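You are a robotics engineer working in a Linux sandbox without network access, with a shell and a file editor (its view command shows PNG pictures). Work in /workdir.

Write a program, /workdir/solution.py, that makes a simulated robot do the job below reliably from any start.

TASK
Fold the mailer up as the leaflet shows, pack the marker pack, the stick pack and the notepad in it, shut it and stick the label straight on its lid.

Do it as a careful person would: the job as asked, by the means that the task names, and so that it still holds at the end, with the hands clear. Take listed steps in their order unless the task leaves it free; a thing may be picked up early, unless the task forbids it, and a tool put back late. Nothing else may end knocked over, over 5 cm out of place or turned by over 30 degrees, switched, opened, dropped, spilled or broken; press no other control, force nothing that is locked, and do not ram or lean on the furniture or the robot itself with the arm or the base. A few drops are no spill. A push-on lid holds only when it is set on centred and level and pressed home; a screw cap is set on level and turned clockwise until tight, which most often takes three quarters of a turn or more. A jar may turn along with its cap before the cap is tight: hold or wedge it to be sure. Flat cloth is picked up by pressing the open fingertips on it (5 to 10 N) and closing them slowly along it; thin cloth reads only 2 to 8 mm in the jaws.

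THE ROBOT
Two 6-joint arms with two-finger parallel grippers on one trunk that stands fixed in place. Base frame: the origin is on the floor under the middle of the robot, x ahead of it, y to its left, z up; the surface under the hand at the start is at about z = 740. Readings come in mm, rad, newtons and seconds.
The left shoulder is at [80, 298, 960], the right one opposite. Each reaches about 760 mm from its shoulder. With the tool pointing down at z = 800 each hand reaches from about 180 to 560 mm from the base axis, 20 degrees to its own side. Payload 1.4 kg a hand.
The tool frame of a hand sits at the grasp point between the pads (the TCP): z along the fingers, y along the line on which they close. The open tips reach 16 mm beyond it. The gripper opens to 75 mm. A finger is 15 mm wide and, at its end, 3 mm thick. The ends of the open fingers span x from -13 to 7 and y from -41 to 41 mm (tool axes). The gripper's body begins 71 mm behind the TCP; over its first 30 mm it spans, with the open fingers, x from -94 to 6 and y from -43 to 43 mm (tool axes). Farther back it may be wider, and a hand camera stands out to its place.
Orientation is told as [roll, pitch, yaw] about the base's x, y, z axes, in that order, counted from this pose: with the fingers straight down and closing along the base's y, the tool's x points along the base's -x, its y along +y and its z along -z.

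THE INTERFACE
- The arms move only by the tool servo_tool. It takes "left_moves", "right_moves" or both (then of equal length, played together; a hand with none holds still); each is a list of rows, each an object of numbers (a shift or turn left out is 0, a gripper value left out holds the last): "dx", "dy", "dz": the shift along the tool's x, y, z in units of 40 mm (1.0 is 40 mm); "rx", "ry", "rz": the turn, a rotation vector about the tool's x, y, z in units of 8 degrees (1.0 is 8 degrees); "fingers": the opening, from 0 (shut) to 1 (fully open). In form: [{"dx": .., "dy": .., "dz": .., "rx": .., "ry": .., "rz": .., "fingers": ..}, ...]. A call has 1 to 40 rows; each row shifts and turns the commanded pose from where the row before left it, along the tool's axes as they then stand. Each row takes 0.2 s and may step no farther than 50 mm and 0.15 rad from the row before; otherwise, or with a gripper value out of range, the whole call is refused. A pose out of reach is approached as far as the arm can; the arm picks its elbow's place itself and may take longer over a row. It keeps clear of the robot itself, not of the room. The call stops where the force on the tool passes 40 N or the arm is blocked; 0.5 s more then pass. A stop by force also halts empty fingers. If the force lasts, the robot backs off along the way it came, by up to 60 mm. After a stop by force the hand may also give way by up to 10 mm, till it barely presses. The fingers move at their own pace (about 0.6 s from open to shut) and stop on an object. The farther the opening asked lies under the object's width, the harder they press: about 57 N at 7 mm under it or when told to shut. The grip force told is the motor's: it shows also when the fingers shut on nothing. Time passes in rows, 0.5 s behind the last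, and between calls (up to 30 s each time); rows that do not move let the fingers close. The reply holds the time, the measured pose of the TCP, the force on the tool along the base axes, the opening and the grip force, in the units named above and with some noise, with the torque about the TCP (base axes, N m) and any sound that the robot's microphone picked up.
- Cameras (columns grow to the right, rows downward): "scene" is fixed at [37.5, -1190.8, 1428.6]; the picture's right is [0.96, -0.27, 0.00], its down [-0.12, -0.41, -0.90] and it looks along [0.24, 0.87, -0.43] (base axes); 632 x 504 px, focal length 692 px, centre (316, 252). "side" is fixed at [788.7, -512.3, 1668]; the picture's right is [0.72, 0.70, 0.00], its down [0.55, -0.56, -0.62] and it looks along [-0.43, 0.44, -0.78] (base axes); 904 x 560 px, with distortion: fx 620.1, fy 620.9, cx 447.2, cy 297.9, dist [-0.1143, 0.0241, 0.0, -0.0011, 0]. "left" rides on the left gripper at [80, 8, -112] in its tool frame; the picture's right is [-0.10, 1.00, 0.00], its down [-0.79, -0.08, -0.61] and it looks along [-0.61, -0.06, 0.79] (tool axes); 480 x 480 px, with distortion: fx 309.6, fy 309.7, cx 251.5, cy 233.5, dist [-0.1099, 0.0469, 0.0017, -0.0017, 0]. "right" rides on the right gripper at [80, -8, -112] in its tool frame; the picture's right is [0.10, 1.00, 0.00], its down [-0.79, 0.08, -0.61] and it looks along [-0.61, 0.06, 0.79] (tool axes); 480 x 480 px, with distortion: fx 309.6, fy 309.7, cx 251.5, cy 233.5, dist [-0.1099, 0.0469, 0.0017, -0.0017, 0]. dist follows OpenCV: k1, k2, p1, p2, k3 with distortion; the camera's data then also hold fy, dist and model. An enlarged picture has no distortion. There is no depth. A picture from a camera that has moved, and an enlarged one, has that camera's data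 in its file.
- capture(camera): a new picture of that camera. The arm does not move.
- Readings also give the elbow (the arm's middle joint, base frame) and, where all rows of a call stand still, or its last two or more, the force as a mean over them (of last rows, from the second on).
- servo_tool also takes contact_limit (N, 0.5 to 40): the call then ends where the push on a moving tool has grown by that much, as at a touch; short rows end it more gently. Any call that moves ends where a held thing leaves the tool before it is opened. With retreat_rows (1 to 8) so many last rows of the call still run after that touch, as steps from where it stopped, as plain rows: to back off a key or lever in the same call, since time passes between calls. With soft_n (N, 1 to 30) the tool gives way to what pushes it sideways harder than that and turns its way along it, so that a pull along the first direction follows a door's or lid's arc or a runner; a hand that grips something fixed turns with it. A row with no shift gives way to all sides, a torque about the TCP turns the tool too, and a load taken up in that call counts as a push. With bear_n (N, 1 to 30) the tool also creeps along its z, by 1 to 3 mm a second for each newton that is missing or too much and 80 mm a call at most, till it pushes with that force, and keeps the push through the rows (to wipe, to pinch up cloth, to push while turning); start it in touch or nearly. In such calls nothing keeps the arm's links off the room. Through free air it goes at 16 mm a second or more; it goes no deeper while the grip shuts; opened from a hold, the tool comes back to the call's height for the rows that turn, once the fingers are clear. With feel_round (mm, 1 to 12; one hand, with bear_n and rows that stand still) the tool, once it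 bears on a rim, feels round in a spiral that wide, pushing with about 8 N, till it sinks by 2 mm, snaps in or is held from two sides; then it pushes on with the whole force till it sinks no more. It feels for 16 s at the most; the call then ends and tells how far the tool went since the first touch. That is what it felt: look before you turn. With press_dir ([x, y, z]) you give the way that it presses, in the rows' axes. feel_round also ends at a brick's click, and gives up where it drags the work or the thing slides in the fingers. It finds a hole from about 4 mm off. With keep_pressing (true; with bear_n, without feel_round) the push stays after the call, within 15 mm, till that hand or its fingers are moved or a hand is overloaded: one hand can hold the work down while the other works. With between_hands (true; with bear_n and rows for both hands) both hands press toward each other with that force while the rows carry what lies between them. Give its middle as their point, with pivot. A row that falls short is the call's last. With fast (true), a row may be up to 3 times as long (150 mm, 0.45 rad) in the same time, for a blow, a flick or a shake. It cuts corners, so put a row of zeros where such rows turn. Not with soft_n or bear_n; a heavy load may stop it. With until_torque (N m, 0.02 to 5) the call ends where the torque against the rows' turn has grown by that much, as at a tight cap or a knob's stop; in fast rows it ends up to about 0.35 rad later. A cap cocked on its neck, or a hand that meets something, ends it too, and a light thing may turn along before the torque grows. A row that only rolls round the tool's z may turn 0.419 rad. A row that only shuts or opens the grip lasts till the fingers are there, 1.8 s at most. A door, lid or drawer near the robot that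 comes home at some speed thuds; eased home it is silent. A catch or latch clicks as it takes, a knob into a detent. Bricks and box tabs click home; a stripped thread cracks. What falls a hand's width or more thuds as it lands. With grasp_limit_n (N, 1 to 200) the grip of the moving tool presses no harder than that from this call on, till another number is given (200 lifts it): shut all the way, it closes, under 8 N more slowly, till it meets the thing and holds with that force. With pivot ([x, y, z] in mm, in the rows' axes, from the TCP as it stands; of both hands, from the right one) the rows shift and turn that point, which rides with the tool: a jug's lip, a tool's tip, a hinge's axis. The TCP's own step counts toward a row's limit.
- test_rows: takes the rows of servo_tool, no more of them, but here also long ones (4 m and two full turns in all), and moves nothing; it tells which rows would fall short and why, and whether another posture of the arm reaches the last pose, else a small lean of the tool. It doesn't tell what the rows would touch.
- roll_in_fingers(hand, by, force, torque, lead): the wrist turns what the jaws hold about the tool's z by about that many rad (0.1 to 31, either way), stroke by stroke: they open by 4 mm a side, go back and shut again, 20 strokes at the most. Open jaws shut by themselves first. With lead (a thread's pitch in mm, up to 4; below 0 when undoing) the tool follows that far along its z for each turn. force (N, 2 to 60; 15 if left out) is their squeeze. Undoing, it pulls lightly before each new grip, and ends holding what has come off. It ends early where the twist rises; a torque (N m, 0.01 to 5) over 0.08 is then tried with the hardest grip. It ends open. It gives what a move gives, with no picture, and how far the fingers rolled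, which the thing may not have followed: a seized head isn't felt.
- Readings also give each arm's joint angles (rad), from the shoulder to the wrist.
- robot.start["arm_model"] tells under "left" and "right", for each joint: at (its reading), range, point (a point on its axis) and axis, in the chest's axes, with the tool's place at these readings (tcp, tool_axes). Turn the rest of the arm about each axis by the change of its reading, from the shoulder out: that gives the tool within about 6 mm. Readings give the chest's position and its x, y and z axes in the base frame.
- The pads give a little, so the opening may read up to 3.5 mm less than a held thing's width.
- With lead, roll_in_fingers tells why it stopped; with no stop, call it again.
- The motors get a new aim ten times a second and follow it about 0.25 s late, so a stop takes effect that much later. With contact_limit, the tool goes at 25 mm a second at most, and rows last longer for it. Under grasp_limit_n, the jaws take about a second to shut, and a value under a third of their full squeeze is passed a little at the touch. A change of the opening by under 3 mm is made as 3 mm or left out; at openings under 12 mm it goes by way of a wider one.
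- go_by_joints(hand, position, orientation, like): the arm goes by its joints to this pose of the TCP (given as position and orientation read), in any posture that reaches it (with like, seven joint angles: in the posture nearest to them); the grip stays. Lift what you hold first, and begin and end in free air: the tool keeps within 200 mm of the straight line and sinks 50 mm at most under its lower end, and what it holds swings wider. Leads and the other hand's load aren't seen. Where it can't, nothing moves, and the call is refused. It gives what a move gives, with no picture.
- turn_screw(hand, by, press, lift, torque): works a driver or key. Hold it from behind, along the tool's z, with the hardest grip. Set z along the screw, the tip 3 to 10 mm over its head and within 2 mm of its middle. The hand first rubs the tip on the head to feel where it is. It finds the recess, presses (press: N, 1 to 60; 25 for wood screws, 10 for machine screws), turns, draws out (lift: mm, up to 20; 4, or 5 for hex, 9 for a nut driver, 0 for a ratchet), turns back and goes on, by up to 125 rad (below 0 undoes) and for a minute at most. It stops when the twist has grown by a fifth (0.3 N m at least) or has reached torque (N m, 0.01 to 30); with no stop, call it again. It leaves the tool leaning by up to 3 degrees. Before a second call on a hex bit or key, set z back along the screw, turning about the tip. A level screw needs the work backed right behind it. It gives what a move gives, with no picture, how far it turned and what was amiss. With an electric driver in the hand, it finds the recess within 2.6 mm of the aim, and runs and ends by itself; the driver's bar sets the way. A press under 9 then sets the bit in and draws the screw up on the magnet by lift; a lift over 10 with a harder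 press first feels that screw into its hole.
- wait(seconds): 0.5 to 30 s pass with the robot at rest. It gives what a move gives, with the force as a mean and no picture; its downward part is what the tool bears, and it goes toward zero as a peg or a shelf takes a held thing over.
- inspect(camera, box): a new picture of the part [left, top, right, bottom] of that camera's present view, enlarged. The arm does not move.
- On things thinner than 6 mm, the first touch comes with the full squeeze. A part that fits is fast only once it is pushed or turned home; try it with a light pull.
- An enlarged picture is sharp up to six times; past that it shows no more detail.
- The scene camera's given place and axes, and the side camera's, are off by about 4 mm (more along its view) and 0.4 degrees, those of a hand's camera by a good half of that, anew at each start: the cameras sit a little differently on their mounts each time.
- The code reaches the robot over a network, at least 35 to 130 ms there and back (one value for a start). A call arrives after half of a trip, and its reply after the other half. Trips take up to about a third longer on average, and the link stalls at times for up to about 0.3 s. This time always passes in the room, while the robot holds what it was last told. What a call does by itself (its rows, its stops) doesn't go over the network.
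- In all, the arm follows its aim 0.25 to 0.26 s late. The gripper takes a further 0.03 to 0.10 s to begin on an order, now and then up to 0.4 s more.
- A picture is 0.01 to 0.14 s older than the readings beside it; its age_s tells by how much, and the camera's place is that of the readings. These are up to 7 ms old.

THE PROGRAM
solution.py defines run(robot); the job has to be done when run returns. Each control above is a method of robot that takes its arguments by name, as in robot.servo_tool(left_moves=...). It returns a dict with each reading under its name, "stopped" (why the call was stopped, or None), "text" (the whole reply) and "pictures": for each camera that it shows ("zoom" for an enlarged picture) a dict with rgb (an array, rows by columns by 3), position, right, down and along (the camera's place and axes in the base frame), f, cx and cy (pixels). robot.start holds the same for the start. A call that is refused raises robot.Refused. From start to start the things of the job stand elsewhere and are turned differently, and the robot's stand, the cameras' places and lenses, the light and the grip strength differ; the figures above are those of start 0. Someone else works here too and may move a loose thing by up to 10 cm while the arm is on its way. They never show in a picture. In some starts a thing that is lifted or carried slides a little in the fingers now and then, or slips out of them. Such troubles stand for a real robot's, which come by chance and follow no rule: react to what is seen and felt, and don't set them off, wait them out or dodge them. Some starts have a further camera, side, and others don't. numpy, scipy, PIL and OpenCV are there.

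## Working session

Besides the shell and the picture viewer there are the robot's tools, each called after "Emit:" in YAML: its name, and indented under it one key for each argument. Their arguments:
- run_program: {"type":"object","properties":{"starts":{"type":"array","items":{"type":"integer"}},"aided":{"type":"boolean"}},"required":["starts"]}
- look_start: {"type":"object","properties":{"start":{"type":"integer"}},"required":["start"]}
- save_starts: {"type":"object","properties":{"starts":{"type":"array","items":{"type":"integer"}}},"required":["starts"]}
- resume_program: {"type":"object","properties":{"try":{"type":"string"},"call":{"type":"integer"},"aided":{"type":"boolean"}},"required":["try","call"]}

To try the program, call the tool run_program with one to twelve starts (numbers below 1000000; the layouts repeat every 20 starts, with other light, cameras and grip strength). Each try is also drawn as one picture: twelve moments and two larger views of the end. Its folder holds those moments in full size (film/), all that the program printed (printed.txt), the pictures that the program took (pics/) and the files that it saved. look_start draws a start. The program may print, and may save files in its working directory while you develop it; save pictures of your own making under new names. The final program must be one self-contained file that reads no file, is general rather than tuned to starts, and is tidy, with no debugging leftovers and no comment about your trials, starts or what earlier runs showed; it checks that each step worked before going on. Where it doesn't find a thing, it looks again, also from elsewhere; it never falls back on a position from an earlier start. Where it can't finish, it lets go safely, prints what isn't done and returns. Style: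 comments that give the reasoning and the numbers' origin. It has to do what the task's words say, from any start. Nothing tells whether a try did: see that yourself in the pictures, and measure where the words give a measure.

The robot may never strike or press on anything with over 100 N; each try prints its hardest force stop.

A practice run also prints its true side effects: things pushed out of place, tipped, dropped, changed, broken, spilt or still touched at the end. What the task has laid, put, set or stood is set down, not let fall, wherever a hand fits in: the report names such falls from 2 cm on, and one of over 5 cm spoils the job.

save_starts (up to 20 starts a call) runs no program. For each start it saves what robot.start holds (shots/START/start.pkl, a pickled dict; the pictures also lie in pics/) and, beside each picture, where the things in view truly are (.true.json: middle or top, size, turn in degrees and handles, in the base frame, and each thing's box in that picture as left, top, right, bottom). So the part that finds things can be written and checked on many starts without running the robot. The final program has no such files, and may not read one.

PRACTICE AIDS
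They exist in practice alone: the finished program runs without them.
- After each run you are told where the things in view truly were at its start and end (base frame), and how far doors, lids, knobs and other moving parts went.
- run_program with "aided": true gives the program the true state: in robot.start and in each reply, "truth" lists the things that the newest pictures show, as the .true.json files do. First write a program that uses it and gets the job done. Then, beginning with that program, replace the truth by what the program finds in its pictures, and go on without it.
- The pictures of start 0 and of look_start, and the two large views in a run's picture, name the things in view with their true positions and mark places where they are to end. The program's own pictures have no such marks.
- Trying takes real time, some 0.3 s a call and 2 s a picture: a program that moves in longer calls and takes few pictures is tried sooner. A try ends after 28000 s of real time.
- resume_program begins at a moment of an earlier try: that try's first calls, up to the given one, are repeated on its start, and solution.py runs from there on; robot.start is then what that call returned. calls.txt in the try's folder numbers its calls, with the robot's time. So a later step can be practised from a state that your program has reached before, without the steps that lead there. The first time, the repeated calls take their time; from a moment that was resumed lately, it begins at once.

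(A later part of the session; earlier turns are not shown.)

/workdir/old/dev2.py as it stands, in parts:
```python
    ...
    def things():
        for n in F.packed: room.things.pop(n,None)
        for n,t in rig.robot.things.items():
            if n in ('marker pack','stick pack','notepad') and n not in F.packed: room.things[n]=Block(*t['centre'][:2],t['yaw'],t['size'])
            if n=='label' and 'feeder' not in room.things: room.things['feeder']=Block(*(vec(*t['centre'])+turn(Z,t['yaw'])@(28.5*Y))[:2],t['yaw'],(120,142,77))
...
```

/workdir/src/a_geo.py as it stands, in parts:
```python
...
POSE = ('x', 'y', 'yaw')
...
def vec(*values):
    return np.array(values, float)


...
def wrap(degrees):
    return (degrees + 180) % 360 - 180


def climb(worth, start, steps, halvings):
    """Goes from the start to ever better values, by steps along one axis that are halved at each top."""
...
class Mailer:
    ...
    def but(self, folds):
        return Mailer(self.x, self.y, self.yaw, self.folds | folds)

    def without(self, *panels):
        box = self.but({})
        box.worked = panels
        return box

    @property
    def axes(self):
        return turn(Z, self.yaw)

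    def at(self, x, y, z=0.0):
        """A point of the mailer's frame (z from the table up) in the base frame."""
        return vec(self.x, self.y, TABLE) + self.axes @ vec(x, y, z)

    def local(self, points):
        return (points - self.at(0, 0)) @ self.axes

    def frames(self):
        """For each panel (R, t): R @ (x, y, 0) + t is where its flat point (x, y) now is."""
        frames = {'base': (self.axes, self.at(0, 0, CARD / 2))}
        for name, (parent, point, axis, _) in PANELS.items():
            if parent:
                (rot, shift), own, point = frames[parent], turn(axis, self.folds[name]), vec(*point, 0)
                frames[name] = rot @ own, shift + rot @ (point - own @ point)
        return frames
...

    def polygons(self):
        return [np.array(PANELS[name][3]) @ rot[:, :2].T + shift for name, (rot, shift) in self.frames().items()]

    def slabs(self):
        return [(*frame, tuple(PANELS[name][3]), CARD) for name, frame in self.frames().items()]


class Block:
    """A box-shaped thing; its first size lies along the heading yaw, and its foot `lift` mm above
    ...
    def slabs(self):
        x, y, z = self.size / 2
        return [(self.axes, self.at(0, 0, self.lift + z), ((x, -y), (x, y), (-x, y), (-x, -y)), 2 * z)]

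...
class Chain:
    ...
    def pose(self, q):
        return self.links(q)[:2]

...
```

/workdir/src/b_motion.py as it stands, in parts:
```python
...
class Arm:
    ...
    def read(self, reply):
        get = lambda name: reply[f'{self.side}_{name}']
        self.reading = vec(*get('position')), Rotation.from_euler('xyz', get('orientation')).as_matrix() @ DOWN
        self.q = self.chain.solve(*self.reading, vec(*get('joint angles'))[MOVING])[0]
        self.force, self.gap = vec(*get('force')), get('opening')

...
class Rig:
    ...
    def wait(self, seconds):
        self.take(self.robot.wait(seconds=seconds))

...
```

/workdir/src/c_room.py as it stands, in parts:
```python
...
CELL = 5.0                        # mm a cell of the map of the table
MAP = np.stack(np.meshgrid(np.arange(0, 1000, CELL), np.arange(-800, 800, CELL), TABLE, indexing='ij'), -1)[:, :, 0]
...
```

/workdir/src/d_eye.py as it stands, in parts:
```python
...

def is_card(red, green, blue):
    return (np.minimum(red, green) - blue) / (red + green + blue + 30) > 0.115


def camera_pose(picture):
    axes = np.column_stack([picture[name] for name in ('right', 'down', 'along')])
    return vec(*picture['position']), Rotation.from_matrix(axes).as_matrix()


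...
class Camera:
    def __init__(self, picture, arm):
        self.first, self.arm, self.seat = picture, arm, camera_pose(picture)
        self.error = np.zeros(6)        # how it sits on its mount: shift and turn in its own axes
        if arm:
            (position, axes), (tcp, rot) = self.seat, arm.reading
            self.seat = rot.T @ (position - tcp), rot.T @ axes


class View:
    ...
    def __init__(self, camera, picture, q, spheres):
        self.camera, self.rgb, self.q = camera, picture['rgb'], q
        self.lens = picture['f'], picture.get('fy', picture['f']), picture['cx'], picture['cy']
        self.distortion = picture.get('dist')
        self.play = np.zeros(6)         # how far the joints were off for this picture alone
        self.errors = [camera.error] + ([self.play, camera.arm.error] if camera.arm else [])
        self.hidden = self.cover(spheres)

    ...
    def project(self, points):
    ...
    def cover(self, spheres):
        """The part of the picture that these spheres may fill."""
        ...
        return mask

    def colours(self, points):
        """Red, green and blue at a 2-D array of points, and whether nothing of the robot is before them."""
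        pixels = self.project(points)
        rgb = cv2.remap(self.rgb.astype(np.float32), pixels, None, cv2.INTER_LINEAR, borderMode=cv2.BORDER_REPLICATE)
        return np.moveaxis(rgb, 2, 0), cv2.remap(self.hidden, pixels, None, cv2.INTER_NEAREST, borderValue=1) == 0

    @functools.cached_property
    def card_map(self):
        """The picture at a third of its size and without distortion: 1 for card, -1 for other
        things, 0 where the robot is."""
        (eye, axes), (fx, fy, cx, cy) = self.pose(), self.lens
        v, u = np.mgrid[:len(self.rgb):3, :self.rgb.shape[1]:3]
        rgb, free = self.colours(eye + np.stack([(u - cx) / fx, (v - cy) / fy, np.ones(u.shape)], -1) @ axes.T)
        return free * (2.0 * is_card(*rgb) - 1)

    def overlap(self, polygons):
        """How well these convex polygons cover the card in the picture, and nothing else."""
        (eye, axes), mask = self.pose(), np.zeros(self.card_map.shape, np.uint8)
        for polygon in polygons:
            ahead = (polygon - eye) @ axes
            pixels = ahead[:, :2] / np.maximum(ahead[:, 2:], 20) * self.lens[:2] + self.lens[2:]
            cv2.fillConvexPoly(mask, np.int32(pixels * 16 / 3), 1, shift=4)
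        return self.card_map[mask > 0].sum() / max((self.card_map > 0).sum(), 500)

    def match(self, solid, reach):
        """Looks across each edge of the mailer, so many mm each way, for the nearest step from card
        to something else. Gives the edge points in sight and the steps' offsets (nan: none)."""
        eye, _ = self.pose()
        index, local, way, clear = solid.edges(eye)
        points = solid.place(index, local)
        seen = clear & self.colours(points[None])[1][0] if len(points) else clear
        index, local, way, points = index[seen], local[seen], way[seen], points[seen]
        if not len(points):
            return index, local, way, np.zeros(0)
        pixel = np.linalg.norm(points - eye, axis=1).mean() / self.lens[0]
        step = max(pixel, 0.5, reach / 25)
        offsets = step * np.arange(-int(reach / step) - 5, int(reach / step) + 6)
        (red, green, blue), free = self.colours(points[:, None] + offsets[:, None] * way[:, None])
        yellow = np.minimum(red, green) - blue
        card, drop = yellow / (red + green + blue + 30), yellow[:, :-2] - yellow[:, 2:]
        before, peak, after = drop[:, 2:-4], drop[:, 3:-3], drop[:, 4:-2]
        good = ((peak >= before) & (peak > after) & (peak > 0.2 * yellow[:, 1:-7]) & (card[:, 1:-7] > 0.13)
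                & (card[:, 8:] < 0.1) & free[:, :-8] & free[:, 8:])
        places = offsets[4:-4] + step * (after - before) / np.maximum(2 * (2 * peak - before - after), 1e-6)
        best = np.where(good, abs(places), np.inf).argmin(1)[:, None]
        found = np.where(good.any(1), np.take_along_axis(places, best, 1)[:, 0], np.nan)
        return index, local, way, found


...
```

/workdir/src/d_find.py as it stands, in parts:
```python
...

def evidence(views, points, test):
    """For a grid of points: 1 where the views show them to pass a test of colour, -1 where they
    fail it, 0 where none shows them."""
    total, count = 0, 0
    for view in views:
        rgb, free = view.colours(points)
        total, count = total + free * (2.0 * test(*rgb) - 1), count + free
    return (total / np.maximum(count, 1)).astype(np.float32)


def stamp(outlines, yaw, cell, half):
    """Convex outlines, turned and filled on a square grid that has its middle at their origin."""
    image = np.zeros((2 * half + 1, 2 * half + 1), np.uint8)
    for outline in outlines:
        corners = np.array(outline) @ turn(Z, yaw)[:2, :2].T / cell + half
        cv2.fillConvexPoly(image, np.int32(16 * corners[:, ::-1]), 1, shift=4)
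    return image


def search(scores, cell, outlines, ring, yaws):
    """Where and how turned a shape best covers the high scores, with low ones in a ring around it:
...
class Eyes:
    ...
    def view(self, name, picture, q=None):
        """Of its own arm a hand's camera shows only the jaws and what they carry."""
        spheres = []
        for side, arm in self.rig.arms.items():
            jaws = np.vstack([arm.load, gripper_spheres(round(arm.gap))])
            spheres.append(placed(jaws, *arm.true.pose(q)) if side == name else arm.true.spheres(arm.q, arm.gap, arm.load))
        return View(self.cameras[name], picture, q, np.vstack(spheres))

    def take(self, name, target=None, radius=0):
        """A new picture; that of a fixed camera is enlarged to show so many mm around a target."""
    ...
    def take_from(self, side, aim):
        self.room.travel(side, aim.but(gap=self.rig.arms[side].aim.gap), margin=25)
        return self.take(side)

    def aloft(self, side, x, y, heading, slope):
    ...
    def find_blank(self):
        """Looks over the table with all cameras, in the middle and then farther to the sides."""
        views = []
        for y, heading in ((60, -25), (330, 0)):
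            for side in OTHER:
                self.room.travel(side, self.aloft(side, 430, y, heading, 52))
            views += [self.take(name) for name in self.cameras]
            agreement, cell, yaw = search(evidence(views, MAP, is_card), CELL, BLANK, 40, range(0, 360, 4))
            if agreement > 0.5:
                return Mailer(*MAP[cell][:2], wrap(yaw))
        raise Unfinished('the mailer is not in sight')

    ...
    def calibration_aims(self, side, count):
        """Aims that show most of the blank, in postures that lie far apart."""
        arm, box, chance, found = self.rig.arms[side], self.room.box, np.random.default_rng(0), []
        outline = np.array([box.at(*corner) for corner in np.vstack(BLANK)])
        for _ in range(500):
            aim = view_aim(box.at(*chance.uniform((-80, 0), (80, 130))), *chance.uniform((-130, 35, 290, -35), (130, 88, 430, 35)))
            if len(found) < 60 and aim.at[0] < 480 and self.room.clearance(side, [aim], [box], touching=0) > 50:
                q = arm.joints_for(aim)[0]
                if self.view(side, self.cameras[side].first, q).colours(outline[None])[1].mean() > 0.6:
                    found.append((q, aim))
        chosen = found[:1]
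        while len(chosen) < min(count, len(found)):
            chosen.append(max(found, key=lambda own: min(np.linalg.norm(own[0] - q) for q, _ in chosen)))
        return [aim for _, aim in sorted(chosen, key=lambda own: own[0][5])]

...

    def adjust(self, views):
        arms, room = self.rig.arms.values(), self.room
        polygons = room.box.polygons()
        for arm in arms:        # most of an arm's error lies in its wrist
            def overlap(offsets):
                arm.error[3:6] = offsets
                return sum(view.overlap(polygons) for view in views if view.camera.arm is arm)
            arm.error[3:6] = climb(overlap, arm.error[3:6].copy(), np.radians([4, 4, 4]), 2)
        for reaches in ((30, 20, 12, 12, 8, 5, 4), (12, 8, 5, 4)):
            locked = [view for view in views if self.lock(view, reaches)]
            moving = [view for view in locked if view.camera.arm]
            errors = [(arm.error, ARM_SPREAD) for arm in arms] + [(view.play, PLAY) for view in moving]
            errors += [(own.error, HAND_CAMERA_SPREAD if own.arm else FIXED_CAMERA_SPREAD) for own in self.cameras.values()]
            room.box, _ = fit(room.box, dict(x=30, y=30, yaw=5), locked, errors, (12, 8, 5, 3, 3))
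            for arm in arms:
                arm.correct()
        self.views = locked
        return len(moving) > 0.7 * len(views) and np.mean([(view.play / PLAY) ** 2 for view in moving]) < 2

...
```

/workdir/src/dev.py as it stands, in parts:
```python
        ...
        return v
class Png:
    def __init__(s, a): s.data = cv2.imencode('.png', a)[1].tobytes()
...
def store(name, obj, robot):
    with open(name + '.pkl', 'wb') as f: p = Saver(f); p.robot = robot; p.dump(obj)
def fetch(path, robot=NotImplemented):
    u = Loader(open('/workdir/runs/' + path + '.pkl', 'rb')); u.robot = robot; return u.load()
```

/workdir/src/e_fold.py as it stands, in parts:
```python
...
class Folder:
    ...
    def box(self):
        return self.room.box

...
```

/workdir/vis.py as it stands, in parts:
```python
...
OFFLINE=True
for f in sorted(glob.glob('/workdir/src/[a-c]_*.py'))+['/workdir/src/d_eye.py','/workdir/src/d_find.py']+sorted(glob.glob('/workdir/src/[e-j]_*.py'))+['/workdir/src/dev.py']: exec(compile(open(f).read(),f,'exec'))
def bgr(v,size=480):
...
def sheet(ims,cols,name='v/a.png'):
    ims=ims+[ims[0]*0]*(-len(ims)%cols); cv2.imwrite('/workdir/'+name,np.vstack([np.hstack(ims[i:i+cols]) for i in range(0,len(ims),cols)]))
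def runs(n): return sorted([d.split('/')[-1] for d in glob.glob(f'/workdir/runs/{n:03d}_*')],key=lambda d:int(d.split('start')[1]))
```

```bash
cd /workdir
python3 - <<'EOF'
p='/workdir/src/d_find.py'; s=open(p).read()
s=s.replace("""margin=25)
        return self.take(side)""","""margin=25)
        self.rig.wait(1)        # an arm still moves when its call returns, and a picture is older than its readings
        return self.take(side)""")
open(p,'w').write(s)
EOF
cat > t1.py <<'EOF'
from vis import *
G=np.stack(np.meshgrid(np.arange(900,100,-3.),np.arange(700,-700,-3.),750.,indexing='ij'),-1)[:,:,0]; ims=[]
for r in runs(82):
    eyes,rec=fetch(r+'/rec'); V=[v for v in rec if v.tag=='raster']; tot=0;n=0
    for v in V:
        rgb,free=v.colours(G); e=v.pose()[0]; w=free*((e[2]-750)/np.linalg.norm(G-e,axis=2))**12; tot=tot+rgb*w; n=n+w
    ims.append(np.moveaxis(tot/np.maximum(n,1e-12),0,2)[:,:,::-1].astype(np.uint8).copy())
sheet(ims,3)
EOF
python3 t1.py
```

```text
(no output)
```

View /workdir/v/a.png

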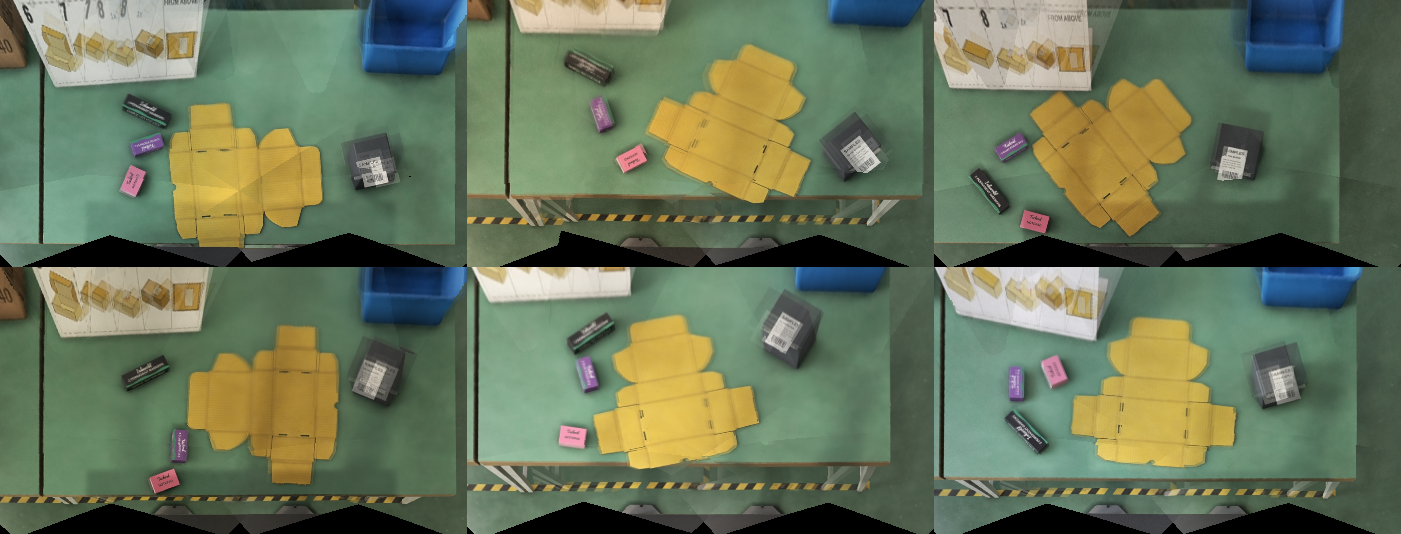

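```bash
cd /workdir; cat > t1.py <<'EOF'
from vis import *
from collections import defaultdict
S=defaultdict(list)
def feat(rgb): r,g,b=rgb; s=r+g+b+30; return np.array([(r-g)/s,(b-g)/s,s-30])
for r in runs(82):
    eyes,rec=fetch(r+'/rec'); T=rec[-1].things
    for v in [v for v in rec if v.tag=='raster']:
        rgb,free=v.colours(MAP[50:150]); f=feat(rgb); ok=free&(f[0]<-.03)&(f[1]<-.02); tb=np.median(f[:,ok],1); S['table'].append(np.percentile(f[:,ok],[10,50,90],axis=1))
        for k in ('marker pack','stick pack','notepad','label','label feeder'):
            t=T[k]; B=Block(*t['centre'][:2],t['yaw'],t['size']); z=t['centre'][2]+t['size'][2]/2-740
            P=np.array([[B.at(x*t['size'][0],y*t['size'][1],z) for x in np.linspace(-.44,.44,24)] for y in np.linspace(-.4,.4,12)])
            if k=='label feeder': P=P[6:]
            rgb,free=v.colours(P)
            if free.all(): f=feat(rgb).reshape(3,-1); f[2]/=tb[2]; S[k].append(np.percentile(f,[15,50,85],axis=1))
np.set_printoptions(precision=2)
for k,a in S.items():
    a=np.array(a); print(k,len(a)); 
    for i,n in enumerate(('r-g','b-g','light')): print('  ',n,'p15',np.percentile(a[:,0,i],[0,50,100]),'p50',np.percentile(a[:,1,i],[0,50,100]),'p85',np.percentile(a[:,2,i],[0,50,100]))
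print({k:T[k]['size'] for k in ('marker pack','stick pack','notepad','label','label feeder')})
EOF
python3 t1.py
```

```text
table 60
   r-g p15 [-0.12 -0.09 -0.07] p50 [-0.11 -0.08 -0.06] p85 [-0.1  -0.06 -0.04]
   b-g p15 [-0.11 -0.08 -0.05] p50 [-0.1  -0.07 -0.04] p85 [-0.09 -0.06 -0.03]
   light p15 [200.95 239.43 358.88] p50 [235.91 322.72 434.5 ] p85 [286.36 372.54 510.94]
marker pack 20
   r-g p15 [-0.14 -0.06 -0.01] p50 [-0.04  0.01  0.03] p85 [-0.01  0.02  0.04]
   b-g p15 [-0.11 -0.05  0.01] p50 [-0.09 -0.02  0.02] p85 [-0.04 -0.01  0.03]
   light p15 [0.29 0.39 1.1 ] p50 [0.36 0.57 1.56] p85 [0.91 1.05 1.84]
stick pack 22
   r-g p15 [-0.1  -0.02  0.06] p50 [0.02 0.08 0.12] p85 [0.04 0.1  0.13]
   b-g p15 [-0.11  0.01  0.07] p50 [0.02 0.1  0.16] p85 [0.04 0.13 0.17]
   light p15 [0.75 0.96 1.31] p50 [0.89 1.02 1.53] p85 [1.17 1.33 1.63]
notepad 15
   r-g p15 [0.07 0.13 0.19] p50 [0.08 0.14 0.22] p85 [0.09 0.15 0.23]
   b-g p15 [0.   0.03 0.05] p50 [0.02 0.04 0.06] p85 [0.02 0.04 0.07]
   light p15 [0.95 1.12 1.4 ] p50 [1.23 1.35 1.51] p85 [1.26 1.39 1.54]
label 13
   r-g p15 [0.   0.01 0.01] p50 [0.   0.01 0.01] p85 [0.   0.01 0.02]
   b-g p15 [-0.03 -0.02 -0.01] p50 [-0.03 -0.01 -0.01] p85 [-0.02 -0.01 -0.01]
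   light p15 [1.32 1.53 1.91] p50 [1.62 2.05 2.54] p85 [1.8  2.16 2.6 ]
label feeder 18
   r-g p15 [-0.02 -0.01 -0.  ] p50 [-0.01 -0.01 -0.  ] p85 [-0.01 -0.    0.  ]
   b-g p15 [-0.02 -0.    0.  ] p50 [-0.01  0.    0.01] p85 [-0.01  0.01  0.01]
   light p15 [0.53 0.63 0.89] p50 [0.56 0.66 0.92] p85 [0.58 0.72 0.99]
{'marker pack': [140.0, 40.0, 20.0], 'stick pack': [90.0, 42.0, 21.0], 'notepad': [76.0, 50.0, 18.0], 'label': [60.0, 85.0, 0.0], 'label feeder': [120.0, 118.0, 75.0]}
```

```bash
cd /workdir; python3 - <<'EOF'
p='src/d_eye.py'; s=open(p).read()
a=s.index('def is_card'); b=s.index('def camera_pose')
s=s[:a]+'''def looks_like(kind, rgb):
    """Tests of colour, on red and blue against green as shares of the brightness, and on the
    brightness against that of the table. The limits lie between the values measured in pictures."""
    red, green, blue = rgb[:3]
    red, blue, light = (red - green) / (red + green + blue + 30), (blue - green) / (red + green + blue + 30), rgb[3]
    if kind == 'card':
        return np.minimum(red, 0) - blue > 0.115
    if kind == 'table':
        return np.maximum(red, blue) < -0.025
    if kind == 'notepad':
        return (red > 0.05) & (blue > -0.02) & (red > blue + 0.03)
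    if kind == 'stick pack':
        return (red > 0.015) & (blue > 0.04) & (blue > red - 0.03)
    grey = (np.maximum(red, blue) > -0.03) & (abs(red) < 0.06) & (abs(blue) < 0.06)
    return grey & (light > 1.25 if kind == 'label' else light < 1.1)


'''+s[b:]
a=s.index('    def colours(self'); b=s.index('    def match(self')
s=s[:a]+'''    @functools.cached_property
    def layers(self):
        """Red, green, blue, and the brightness as a multiple of the table's."""
        rgb = self.rgb.astype(np.float32)
        light = rgb.sum(2)
        green = looks_like('table', [*np.moveaxis(rgb, 2, 0), light]) & (self.hidden == 0)
        return np.dstack([rgb, light / (np.percentile(light[green], 65) if green.sum() > 3000 else 330)])

    def free(self, pixels):
        return cv2.remap(self.hidden, pixels, None, cv2.INTER_NEAREST, borderValue=1) == 0

    def colours(self, points):
        """The layers at a 2-D array of points, and whether nothing of the robot is before them."""
        pixels = self.project(points)
        layers = cv2.remap(self.layers, pixels, None, cv2.INTER_LINEAR, borderMode=cv2.BORDER_REPLICATE)
        return np.moveaxis(layers, 2, 0), self.free(pixels)

    def votes(self, kind, points):
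        """1 for the points that have the colour of this kind, -1 for the others, 0 for unseen ones."""
        rgb, free = self.colours(points)
        return free * (np.float32(2) * looks_like(kind, rgb) - 1)

    def overlap(self, kind, hulls):
        """How many more pixels of this kind than others the hulls of these sets of points cover;
        counted at half the size and without distortion."""
        (eye, axes), (fx, fy, cx, cy) = self.pose(), self.lens
        if kind not in self.maps:
            v, u = np.mgrid[:len(self.rgb):2, :self.rgb.shape[1]:2]
            self.maps[kind] = self.votes(kind, eye + np.stack([(u - cx) / fx, (v - cy) / fy, np.ones(u.shape)], -1) @ axes.T)
        mask = np.zeros(self.maps[kind].shape, np.uint8)
        for points in hulls:
            ahead = (points - eye) @ axes
            pixels = ahead[:, :2] / np.maximum(ahead[:, 2:], 20) * (fx, fy) + (cx, cy)
            cv2.fillConvexPoly(mask, cv2.convexHull(np.int32(pixels * 8)), 1, shift=4)
        return self.maps[kind][mask > 0].sum()

'''+s[b:]
s=s.replace("self.hidden = self.cover(spheres)","self.hidden, self.maps = self.cover(spheres), {}")
s=s.replace("clear & self.colours(points[None])[1][0] if","clear & self.free(self.project(points[None]))[0] if")
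s=s.replace("(red, green, blue), free = self.colours(points[:, None]","(red, green, blue, _), free = self.colours(points[:, None]")
open(p,'w').write(s)

p='src/a_geo.py'; s=open(p).read()
s=s.replace("def polygons(self):","def hulls(self):")
s=s.replace('''    def slabs(self):
        x, y, z = self.size / 2
        return [(self.axes, self.at(0, 0, self.lift + z), ((x, -y), (x, y), (-x, y), (-x, -y)), 2 * z)]
''','''    @property
    def outline(self):
        return vec((1, -1), (1, 1), (-1, 1), (-1, -1)) * self.size[:2] / 2

    def hulls(self):
        return [np.array([self.at(*corner, self.lift + z) for corner in self.outline for z in (0, self.size[2])])]

    def flat_gap(self, points):
        """The distance of points from the block, as seen from above."""
        return np.linalg.norm(np.maximum(abs(self.local(points)[..., :2]) - self.size[:2] / 2, 0), axis=-1)
''')
open(p,'w').write(s)

p='src/d_find.py'; s=open(p).read()
a=s.index('def evidence'); b=s.index('def stamp')
s=s[:a]+'''PACKS = {'marker pack': (140, 40, 20), 'stick pack': (90, 42, 21), 'notepad': (76, 50, 18)}
LABEL, FEEDER = (60, 85, 0), (120, 118, 75)
FEEDER_BEHIND = 40.5        # the feeder's middle from the label's, along the label's y


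def evidence(views, kind, points):
    """The mean vote of the views that show each of these points."""
    votes = np.array([view.votes(kind, points) for view in views])
    return votes.sum(0) / np.maximum(abs(votes).sum(0), 1)


def snug(thing, kind, views, steps=(6, 6, 4)):
    """Shifts and turns a thing till it covers the most of its colour in these views."""
    moved = lambda change: thing.moved(dict(zip(POSE, change)))
    return moved(climb(lambda change: sum(view.overlap(kind, hulls) for hulls in [moved(change).hulls()] for view in views),
                       np.zeros(3), steps, 4))


def find_block(views, kind, size, lift=0.0, within=True):
    """The block of this size and colour on the map, or None."""
    scores = evidence(views, kind, MAP + (lift + size[2] / 2) * Z) * within
    agreement, cell, yaw = search(scores, CELL, [Block(0, 0, 0, size).outline], 22, range(0, 180, 6))
    find_block.last = agreement
    return snug(Block(*MAP[cell][:2], yaw, size, lift), kind, views) if agreement > 0.45 else None


'''+s[b:]
s=s.replace("evidence(views, MAP, is_card)","evidence(views, 'card', MAP)")
s=s.replace("polygons = room.box.polygons()","hulls = room.box.hulls()").replace("view.overlap(polygons)","view.overlap('card', hulls)")
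s=s.replace("if self.view(side, self.cameras[side].first, q).colours(outline[None])[1].mean() > 0.6:","view = self.view(side, self.cameras[side].first, q)\n                if view.free(view.project(outline[None])).mean() > 0.6:")
s+='''
    def find_label(self, views):
        """The label and, on the side where the picture is dark, the feeder that it juts out from."""
        label = find_block(views, 'label', LABEL, FEEDER[2])
        if label:
            ways = [label, label.moved({'yaw': 180})]
            feeders = [Block(*own.at(0, FEEDER_BEHIND)[:2], own.yaw, FEEDER) for own in ways]
            best = np.argmax([sum(view.overlap('dark', feeder.hulls()) for view in views) for feeder in feeders])
            self.label = ways[best]
            self.room.things['feeder'] = Block(*self.label.at(0, 28.5)[:2], self.label.yaw, (120, 142, 77))
        return label

    def map_table(self, views):
        """The table's near edge shows as a row of the map in which, in one view or another, no cell
        is green. Clutter is whatever no view shows as table and is too big to be a line or a stain."""
        room = self.room
        votes = np.array([np.maximum(view.votes('table', MAP), view.votes('card', MAP)) for view in views])
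        for thing in room.things.values():
            votes[:, thing.flat_gap(MAP) < thing.size[2] + 8] = 0
        middle = (abs(MAP[0, :, 1]) < 450)
        bare = (votes.min(0) < 0)[:, middle].sum(1) / np.maximum((evidence(views, 'card', MAP) < 0)[:, middle].sum(1), 1)
        room.edge = max([x for x, share in zip(MAP[:, 0, 0], bare) if share > 0.7 and x < room.box.x], default=150) + CELL
        clutter = (votes.max(0) < 1) & (votes.min(0) < 0) & (MAP[..., 0] > room.edge + 100)
        room.clutter = CELL * ndimage.distance_transform_edt(~ndimage.binary_opening(clutter, np.ones((8, 8))))
'''
open(p,'w').write(s)
p='src/dev.py'; s=open(p).read()
s=s.replace("class Png:","View.__getstate__ = lambda s: {**{k: v for k, v in vars(s).items() if k not in ('layers', 'card_map')}, 'maps': {}}\nclass Png:")
open(p,'w').write(s)
EOF
cat > t1.py <<'EOF'
from vis import *
ims=[]
for r in runs(82):
    eyes,rec=fetch(r+'/rec'); T=rec[-1].things; V=[v for v in rec if v.tag=='raster']; t=time.time(); out=r
    for v in V: v.maps={}
    def rep(k,b): 
        t=T[k]; return f' | {k[:3]} {find_block.last:.2f} '+('None' if b is None else str(vec(b.x-t['centre'][0],b.y-t['centre'][1],wrap(b.yaw-t['yaw']) if k=='label' else (b.yaw-t['yaw']+90)%180-90)))
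    eyes.find_label(V); out+=rep('label',eyes.label)
    for k,size in PACKS.items(): b=eyes.room.things[k]=find_block(V,k,size); out+=rep(k,b)
    eyes.map_table(V); print(out,'edge',eyes.room.edge,'%.1fs'%(time.time()-t))
    im=np.dstack([(evidence(V,k,MAP+z*Z)+1)*127 for k,z in (('marker pack',10),('table',0),('label',75))]); im[eyes.room.clutter==0]//=3; ims.append(cv2.resize(im[::-1,::-1].astype(np.uint8),None,fx=1.5,fy=1.5))
sheet(ims,3)
EOF
python3 t1.py
```

```text
082_start0 | lab 0.80 [-0.5  0.4 -1. ] | mar 0.52 [-422. -166.   19.] | sti 0.78 [ 0.  2. -3.] | not 0.91 [0.  2.5 0. ] edge 155.0 1.3sTraceback (most recent call last):
  File "/workdir/t1.py", line 10, in <module>
    eyes.map_table(V); print(out,'edge',eyes.room.edge,'%.1fs'%(time.time()-t))
    ~~~~~~~~~~~~~~^^^
  File "/workdir/src/d_find.py", line 197, in map_table
    votes[:, thing.flat_gap(MAP) < thing.size[2] + 8] = 0
             ^^^^^^^^^^^^^^
AttributeError: 'NoneType' object has no attribute 'flat_gap'
```

View /workdir/v/a.png

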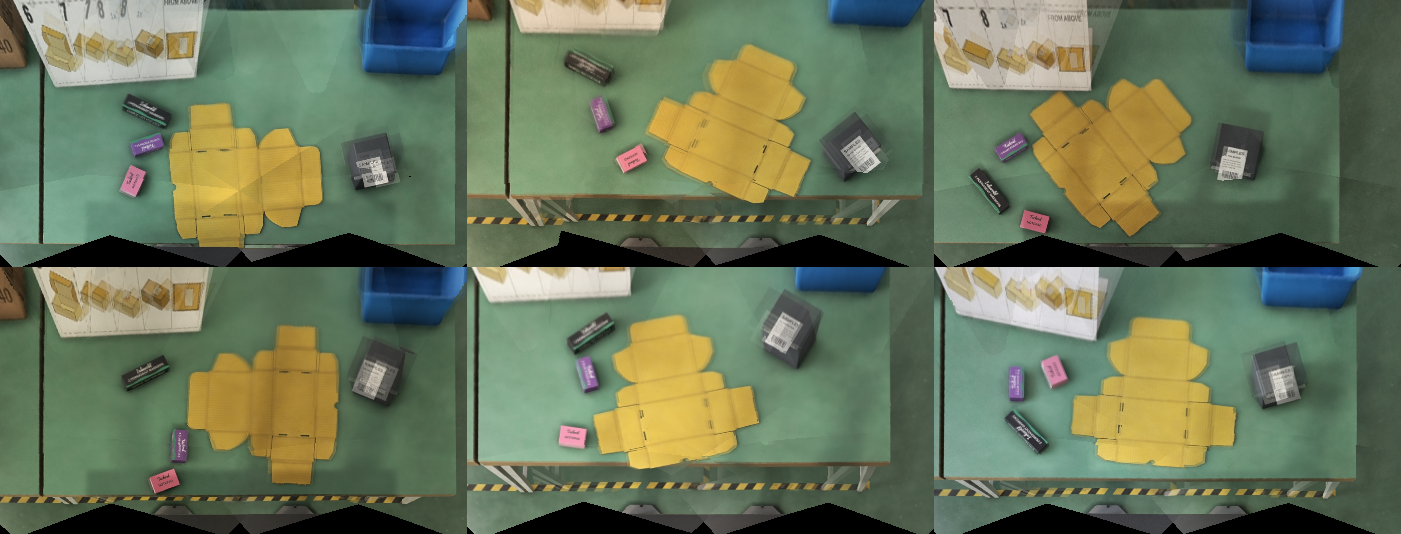

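```bash
cd /workdir; python3 - <<'EOF'
p='src/d_eye.py'; s=open(p).read()
s=s.replace("    return grey & (light > 1.25 if kind == 'label' else light < 1.1)","    return grey & {'label': light > 1.25, 'feeder': light < 1.1, 'marker pack': True}[kind]")
open(p,'w').write(s)
p='src/d_find.py'; s=open(p).read()
s=s.replace("'dark'","'feeder'")
s=s.replace("""    scores = evidence(views, kind, MAP + (lift + size[2] / 2) * Z) * within
    agreement, cell, yaw = search(scores,""","""    scores = ndimage.grey_closing(evidence(views, kind, MAP + (lift + size[2] / 2) * Z), 4)     # over print and stripes
    agreement, cell, yaw = search(np.where(within, scores, np.minimum(scores, 0)),""")
open(p,'w').write(s)
EOF
cat > t1.py <<'EOF'
from vis import *
ims=[]
for r in runs(82):
    eyes,rec=fetch(r+'/rec'); T=rec[-1].things; V=[v for v in rec if v.tag=='raster']; t=time.time(); out=r
    for v in V: v.maps={}
    def rep(k,b): 
        t=T[k]; return f' | {k[:3]} {find_block.last:.2f} '+('None' if b is None else str(vec(b.x-t['centre'][0],b.y-t['centre'][1],wrap(b.yaw-t['yaw']) if k=='label' else (b.yaw-t['yaw']+90)%180-90)))
    eyes.find_label(V); out+=rep('label',eyes.label); eyes.map_table(V)
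    for k,size in PACKS.items(): b=eyes.room.things[k]=find_block(V,k,size,within=(MAP[...,0]>eyes.room.edge)&(eyes.room.things['feeder'].flat_gap(MAP)>5)); out+=rep(k,b)
    eyes.map_table(V); print(out,'edge',eyes.room.edge,'%.1fs'%(time.time()-t))
    im=np.dstack([(evidence(V,k,MAP+z*Z)+1)*127 for k,z in (('marker pack',10),('table',0),('label',75))]); im[eyes.room.clutter==0]//=3; ims.append(cv2.resize(im[::-1,::-1].astype(np.uint8),None,fx=1.5,fy=1.5))
sheet(ims,3)
EOF
python3 t1.py
```

```text
082_start0 | lab 0.87 [-0.5  0.4 -1. ] | mar 0.69 [ 2.   0.  -3.2] | sti 0.81 [ 0.  2. -3.] | not 0.90 [0.  2.5 0. ] edge 165.0 1.4sTraceback (most recent call last):
  File "/workdir/t1.py", line 10, in <module>
    eyes.map_table(V); print(out,'edge',eyes.room.edge,'%.1fs'%(time.time()-t))
    ~~~~~~~~~~~~~~^^^
  File "/workdir/src/d_find.py", line 197, in map_table
    votes[:, thing.flat_gap(MAP) < thing.size[2] + 8] = 0
             ^^^^^^^^^^^^^^
AttributeError: 'NoneType' object has no attribute 'flat_gap'
```

```bash
cd /workdir; cat > t2.py <<'EOF'
from vis import *
eyes,rec=fetch('082_start3/rec'); T=rec[-1].things; V=[v for v in rec if v.tag=='raster']; ims=[]
for k in PACKS:
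  G=np.stack(np.meshgrid(np.arange(110,-110,-1.),np.arange(110,-110,-1.),750.,indexing='ij'),-1)[:,:,0]+vec(*T[k]['centre'][:2],0)
  for v in V[:5]:
    v.maps={}; rgb,free=v.colours(G); im=np.moveaxis(rgb[2::-1]*free,0,2).astype(np.uint8).copy(); m=v.votes(k,G)>0; im[m^ndimage.binary_erosion(m)]=(0,0,255); ims.append(im)
  print(k,find_block(V,k,PACKS[k]) is None,find_block.last)
sheet(ims,5)
EOF
python3 t2.py
```

```text
Traceback (most recent call last):
  File "/workdir/t2.py", line 7, in <module>
    print(k,find_block(V,k,PACKS[k]) is None,find_block.last)
            ~~~~~~~~~~^^^^^^^^^^^^^^
  File "/workdir/src/d_find.py", line 36, in find_block
    return snug(Block(*MAP[cell][:2], yaw, size, lift), kind, views) if agreement > 0.45 else None
           ~~~~^^^^^^^^^^^^^^^^^^^^^^^^^^^^^^^^^^^^^^^^^^^^^^^^^^^^^
  File "/workdir/src/d_find.py", line 27, in snug
    return moved(climb(lambda change: sum(view.overlap(kind, hulls) for hulls in [moved(change).hulls()] for view in views),
                 ~~~~~^^^^^^^^^^^^^^^^^^^^^^^^^^^^^^^^^^^^^^^^^^^^^^^^^^^^^^^^^^^^^^^^^^^^^^^^^^^^^^^^^^^^^^^^^^^^^^^^^^^^^^
  File "/workdir/src/a_geo.py", line 56, in climb
    best, steps = (worth(start), start), np.diag(np.array(steps, float))
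                   ~~~~~^^^^^^^
  File "/workdir/src/d_find.py", line 27, in <lambda>
    return moved(climb(lambda change: sum(view.overlap(kind, hulls) for hulls in [moved(change).hulls()] for view in views),
                                      ~~~^^^^^^^^^^^^^^^^^^^^^^^^^^^^^^^^^^^^^^^^^^^^^^^^^^^^^^^^^^^^^^^^^^^^^^^^^^^^^^^^^^
  File "/workdir/src/d_find.py", line 27, in <genexpr>
    return moved(climb(lambda change: sum(view.overlap(kind, hulls) for hulls in [moved(change).hulls()] for view in views),
                                          ~~~~~~~~~~~~^^^^^^^^^^^^^
  File "/workdir/src/d_eye.py", line 172, in overlap
    if kind not in self.maps:
                   ^^^^^^^^^
AttributeError: 'View' object has no attribute 'maps'
```

View /workdir/v/a.png

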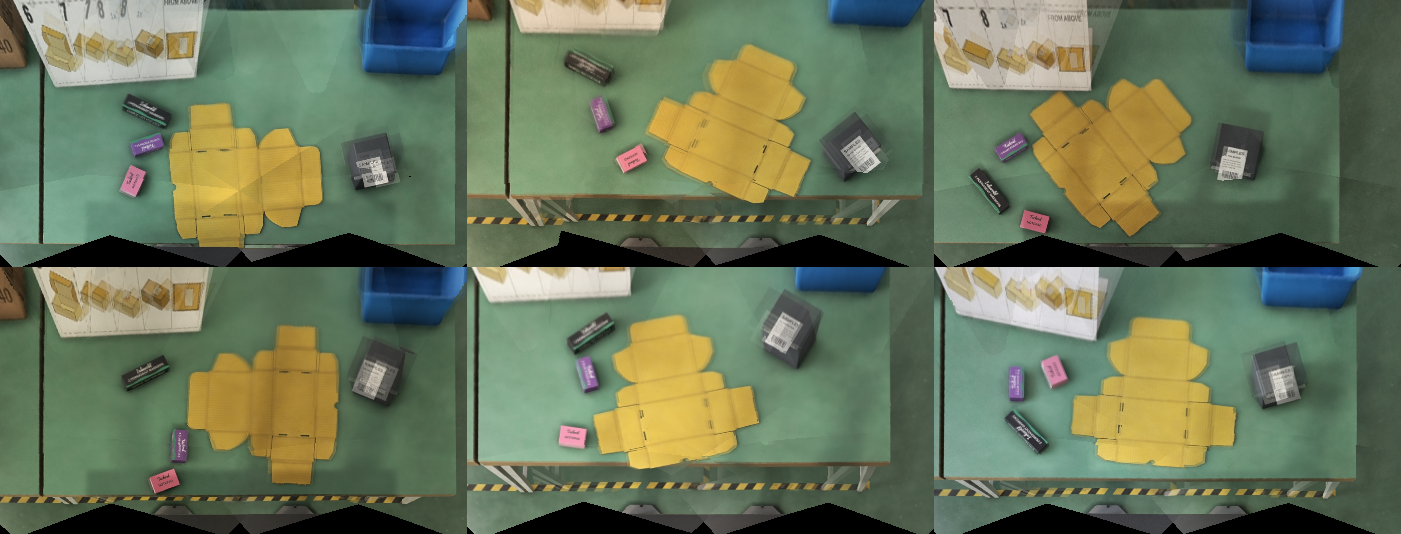

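```bash
cd /workdir; rm v/a.png; python3 - <<'EOF'
from vis import *
for r in runs(82):
    o=fetch(r+'/rec'); os.chdir('/workdir/runs/'+r); store('rec',o,NotImplemented); os.chdir('/workdir')
EOF
python3 t2.py
```

```text
marker pack False 0.7182934
stick pack True 0.39877287
notepad False 0.8314619
```

View /workdir/v/a.png

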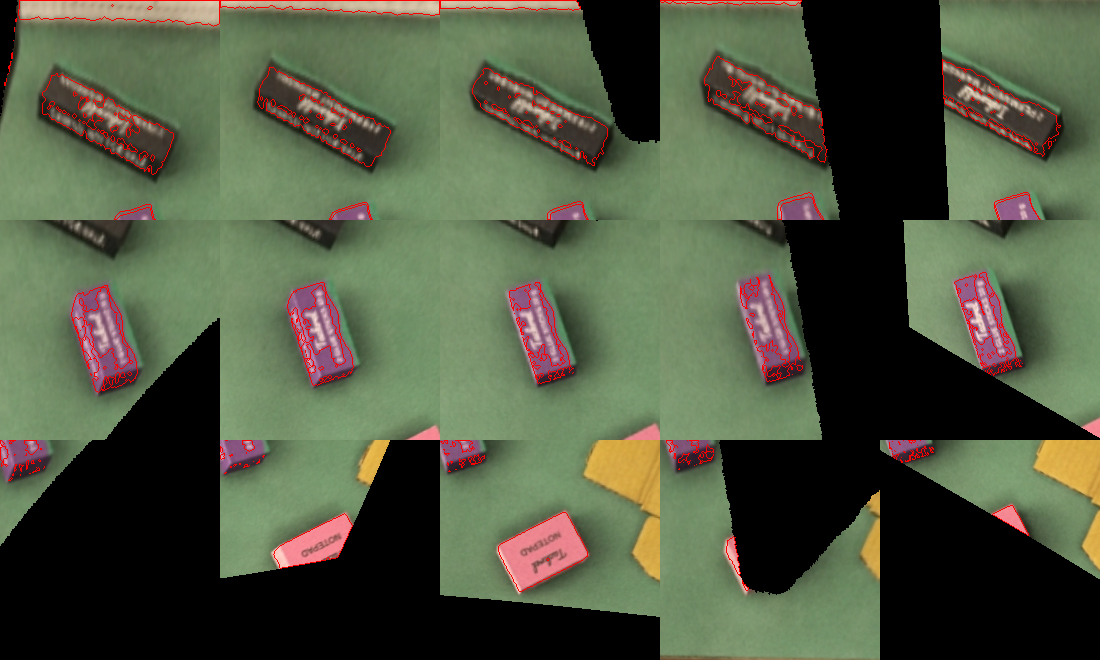

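```bash
cd /workdir; python3 - <<'EOF'
p='src/d_eye.py'; s=open(p).read()
s=s.replace("""        rgb = self.rgb.astype(np.float32)
        light = rgb.sum(2)""","""        rgb = self.rgb * self.camera.gains
        light = rgb.sum(2)""")
s=s.replace("""self.error = np.zeros(6)        # how it sits on its mount: shift and turn in its own axes
""","""self.error = np.zeros(6)        # how it sits on its mount: shift and turn in its own axes
        self.gains = np.ones(3, np.float32)        # what takes the colour cast out of its pictures
""")
s=s.replace("""        return (red > 0.05) & (blue > -0.02) & (red > blue + 0.03)""","""        return (red > 0.05) & (blue > -0.02) & (red > blue + 0.045)""")
s=s.replace("""        return (red > 0.015) & (blue > 0.04) & (blue > red - 0.03)""","""        return (red > 0.01) & (blue > 0.035) & (blue > red - 0.035)""")
open(p,'w').write(s)
p='src/d_find.py'; s=open(p).read()
s=s.replace('''    def adjust(self, views):
        arms, room = self.rig.arms.values(), self.room
''','''    def balance(self, views):
        """Takes each camera's colour cast from the table around the blank."""
        for camera in self.cameras.values():
            samples = [np.zeros((4, 0))]
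            for view in views:
                if view.camera is camera:
                    rgb, free = view.colours(MAP[60:140:2, 60:260:2])
                    samples.append(rgb[:, free & looks_like('table', rgb)])
                    del view.layers
            red, green, blue, _ = np.hstack(samples)
            if len(red) > 200:
                camera.gains *= TABLE_COLOUR / np.median([red / green, green / green, blue / green], axis=1)

    def adjust(self, views):
        arms, room = self.rig.arms.values(), self.room
        self.balance(views)
''')
s=s.replace("PACKS = {","TABLE_COLOUR = vec(0.76, 1, 0.8)\nPACKS = {")
open(p,'w').write(s)
EOF
cat > t1.py <<'EOF'
from vis import *
ims=[]
for r in runs(82):
    eyes,rec=fetch(r+'/rec'); T=rec[-1].things; V=[v for v in rec if v.tag=='raster']; t=time.time(); out=r
    for c in eyes.cameras.values(): c.gains=np.ones(3,np.float32)
    eyes.balance([v for v in rec if v.tag=='cal']); print({k:list(np.round(c.gains[::2].astype(float),2)) for k,c in eyes.cameras.items()}.__repr__().replace('np.float64',''))
    def rep(k,b): 
        t=T[k]; return f' | {k[:3]} {find_block.last:.2f} '+('None' if b is None else str(vec(b.x-t['centre'][0],b.y-t['centre'][1],wrap(b.yaw-t['yaw']) if k=='label' else (b.yaw-t['yaw']+90)%180-90)))
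    eyes.find_label(V); out+=rep('label',eyes.label); eyes.map_table(V)
    for k,size in PACKS.items():
        b=find_block(V,k,size,within=(MAP[...,0]>eyes.room.edge)&(eyes.room.things['feeder'].flat_gap(MAP)>5)); out+=rep(k,b)
        if b: eyes.room.things[k]=b
    eyes.map_table(V); print(out,'edge',eyes.room.edge,'%.1fs'%(time.time()-t))
    im=np.dstack([(evidence(V,k,MAP+z*Z)+1)*127 for k,z in (('marker pack',10),('table',0),('label',75))]); im[eyes.room.clutter==0]//=3; ims.append(cv2.resize(im[::-1,::-1].astype(np.uint8),None,fx=1.5,fy=1.5))
    os.chdir('/workdir/runs/'+r); store('rec',(eyes,rec),NotImplemented); os.chdir('/workdir')
sheet(ims,3)
EOF
python3 t1.py
```

```text
{'scene': [(0.97), (0.91)], 'right': [(0.98), (0.98)], 'left': [(1.08), (0.96)], 'side': [(1.01), (0.94)]}
082_start0 | lab 0.87 [-0.5  0.4 -1. ] | mar 0.69 [ 2.   0.  -3.2] | sti 0.83 [ 0.  2. -3.] | not 0.91 [0.  2.1 0.2] edge 165.0 1.5s
{'scene': [(0.88), (0.99)], 'right': [(0.97), (0.99)], 'left': [(0.93), (1.11)], 'side': [(0.99), (1.06)]}
082_start3 | lab 0.81 [ 1.5 -2.1  0.8] | mar 0.73 [ 0.8  6.  -2. ] | sti 0.63 [-2.6  6.5 -2. ] | not 0.84 [-0.8  4.2 -0.5] edge 320.0 1.6s
{'scene': [(0.94), (1.02)], 'right': [(0.97), (1.01)], 'left': [(0.98), (1.01)], 'side': [(0.98), (1.01)]}
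082_start4 | lab 0.86 [1.5 0.  0.5] | mar 0.75 [ 4.   1.2 -3. ] | sti 0.84 [4. 0. 0.] | not 0.86 [1.  0.5 0. ] edge 175.0 1.5s
{'scene': [(1.01), (1.05)], 'right': [(0.95), (1.04)], 'left': [(0.97), (1.08)], 'side': [(0.99), (1.04)]}
082_start13 | lab 0.85 [ 0.8 -1.   1. ] | mar 0.69 [2.  2.2 4.5] | sti 0.80 [-3.4  3.8 -0.8] | not 0.91 [-3.2  1.8 -0.5] edge 220.0 1.6s
{'scene': [(0.87), (1.01)], 'right': [(0.98), (0.99)], 'left': [(0.99), (0.99)], 'side': [(1.03), (0.98)]}
082_start14 | lab 0.85 [-0.6  0.   1. ] | mar 0.63 [ 4.4 -0.1 -1. ] | sti 0.67 [ 3.8  0.  -0.8] | not 0.88 [ 1.8  1.5 -0.5] edge 325.0 1.7s
{'scene': [(1.05), (0.95)], 'right': [(1.01), (0.97)], 'left': [(1.04), (0.92)], 'side': [(1.04), (0.95)]}
082_start19 | lab 0.86 [1.2 1.4 1. ] | mar 0.79 [-0.5  8.   0. ] | sti 0.61 [5.1 7.  5.8] | not 0.84 [4.4 2.2 3. ] edge 270.0 1.6s
```

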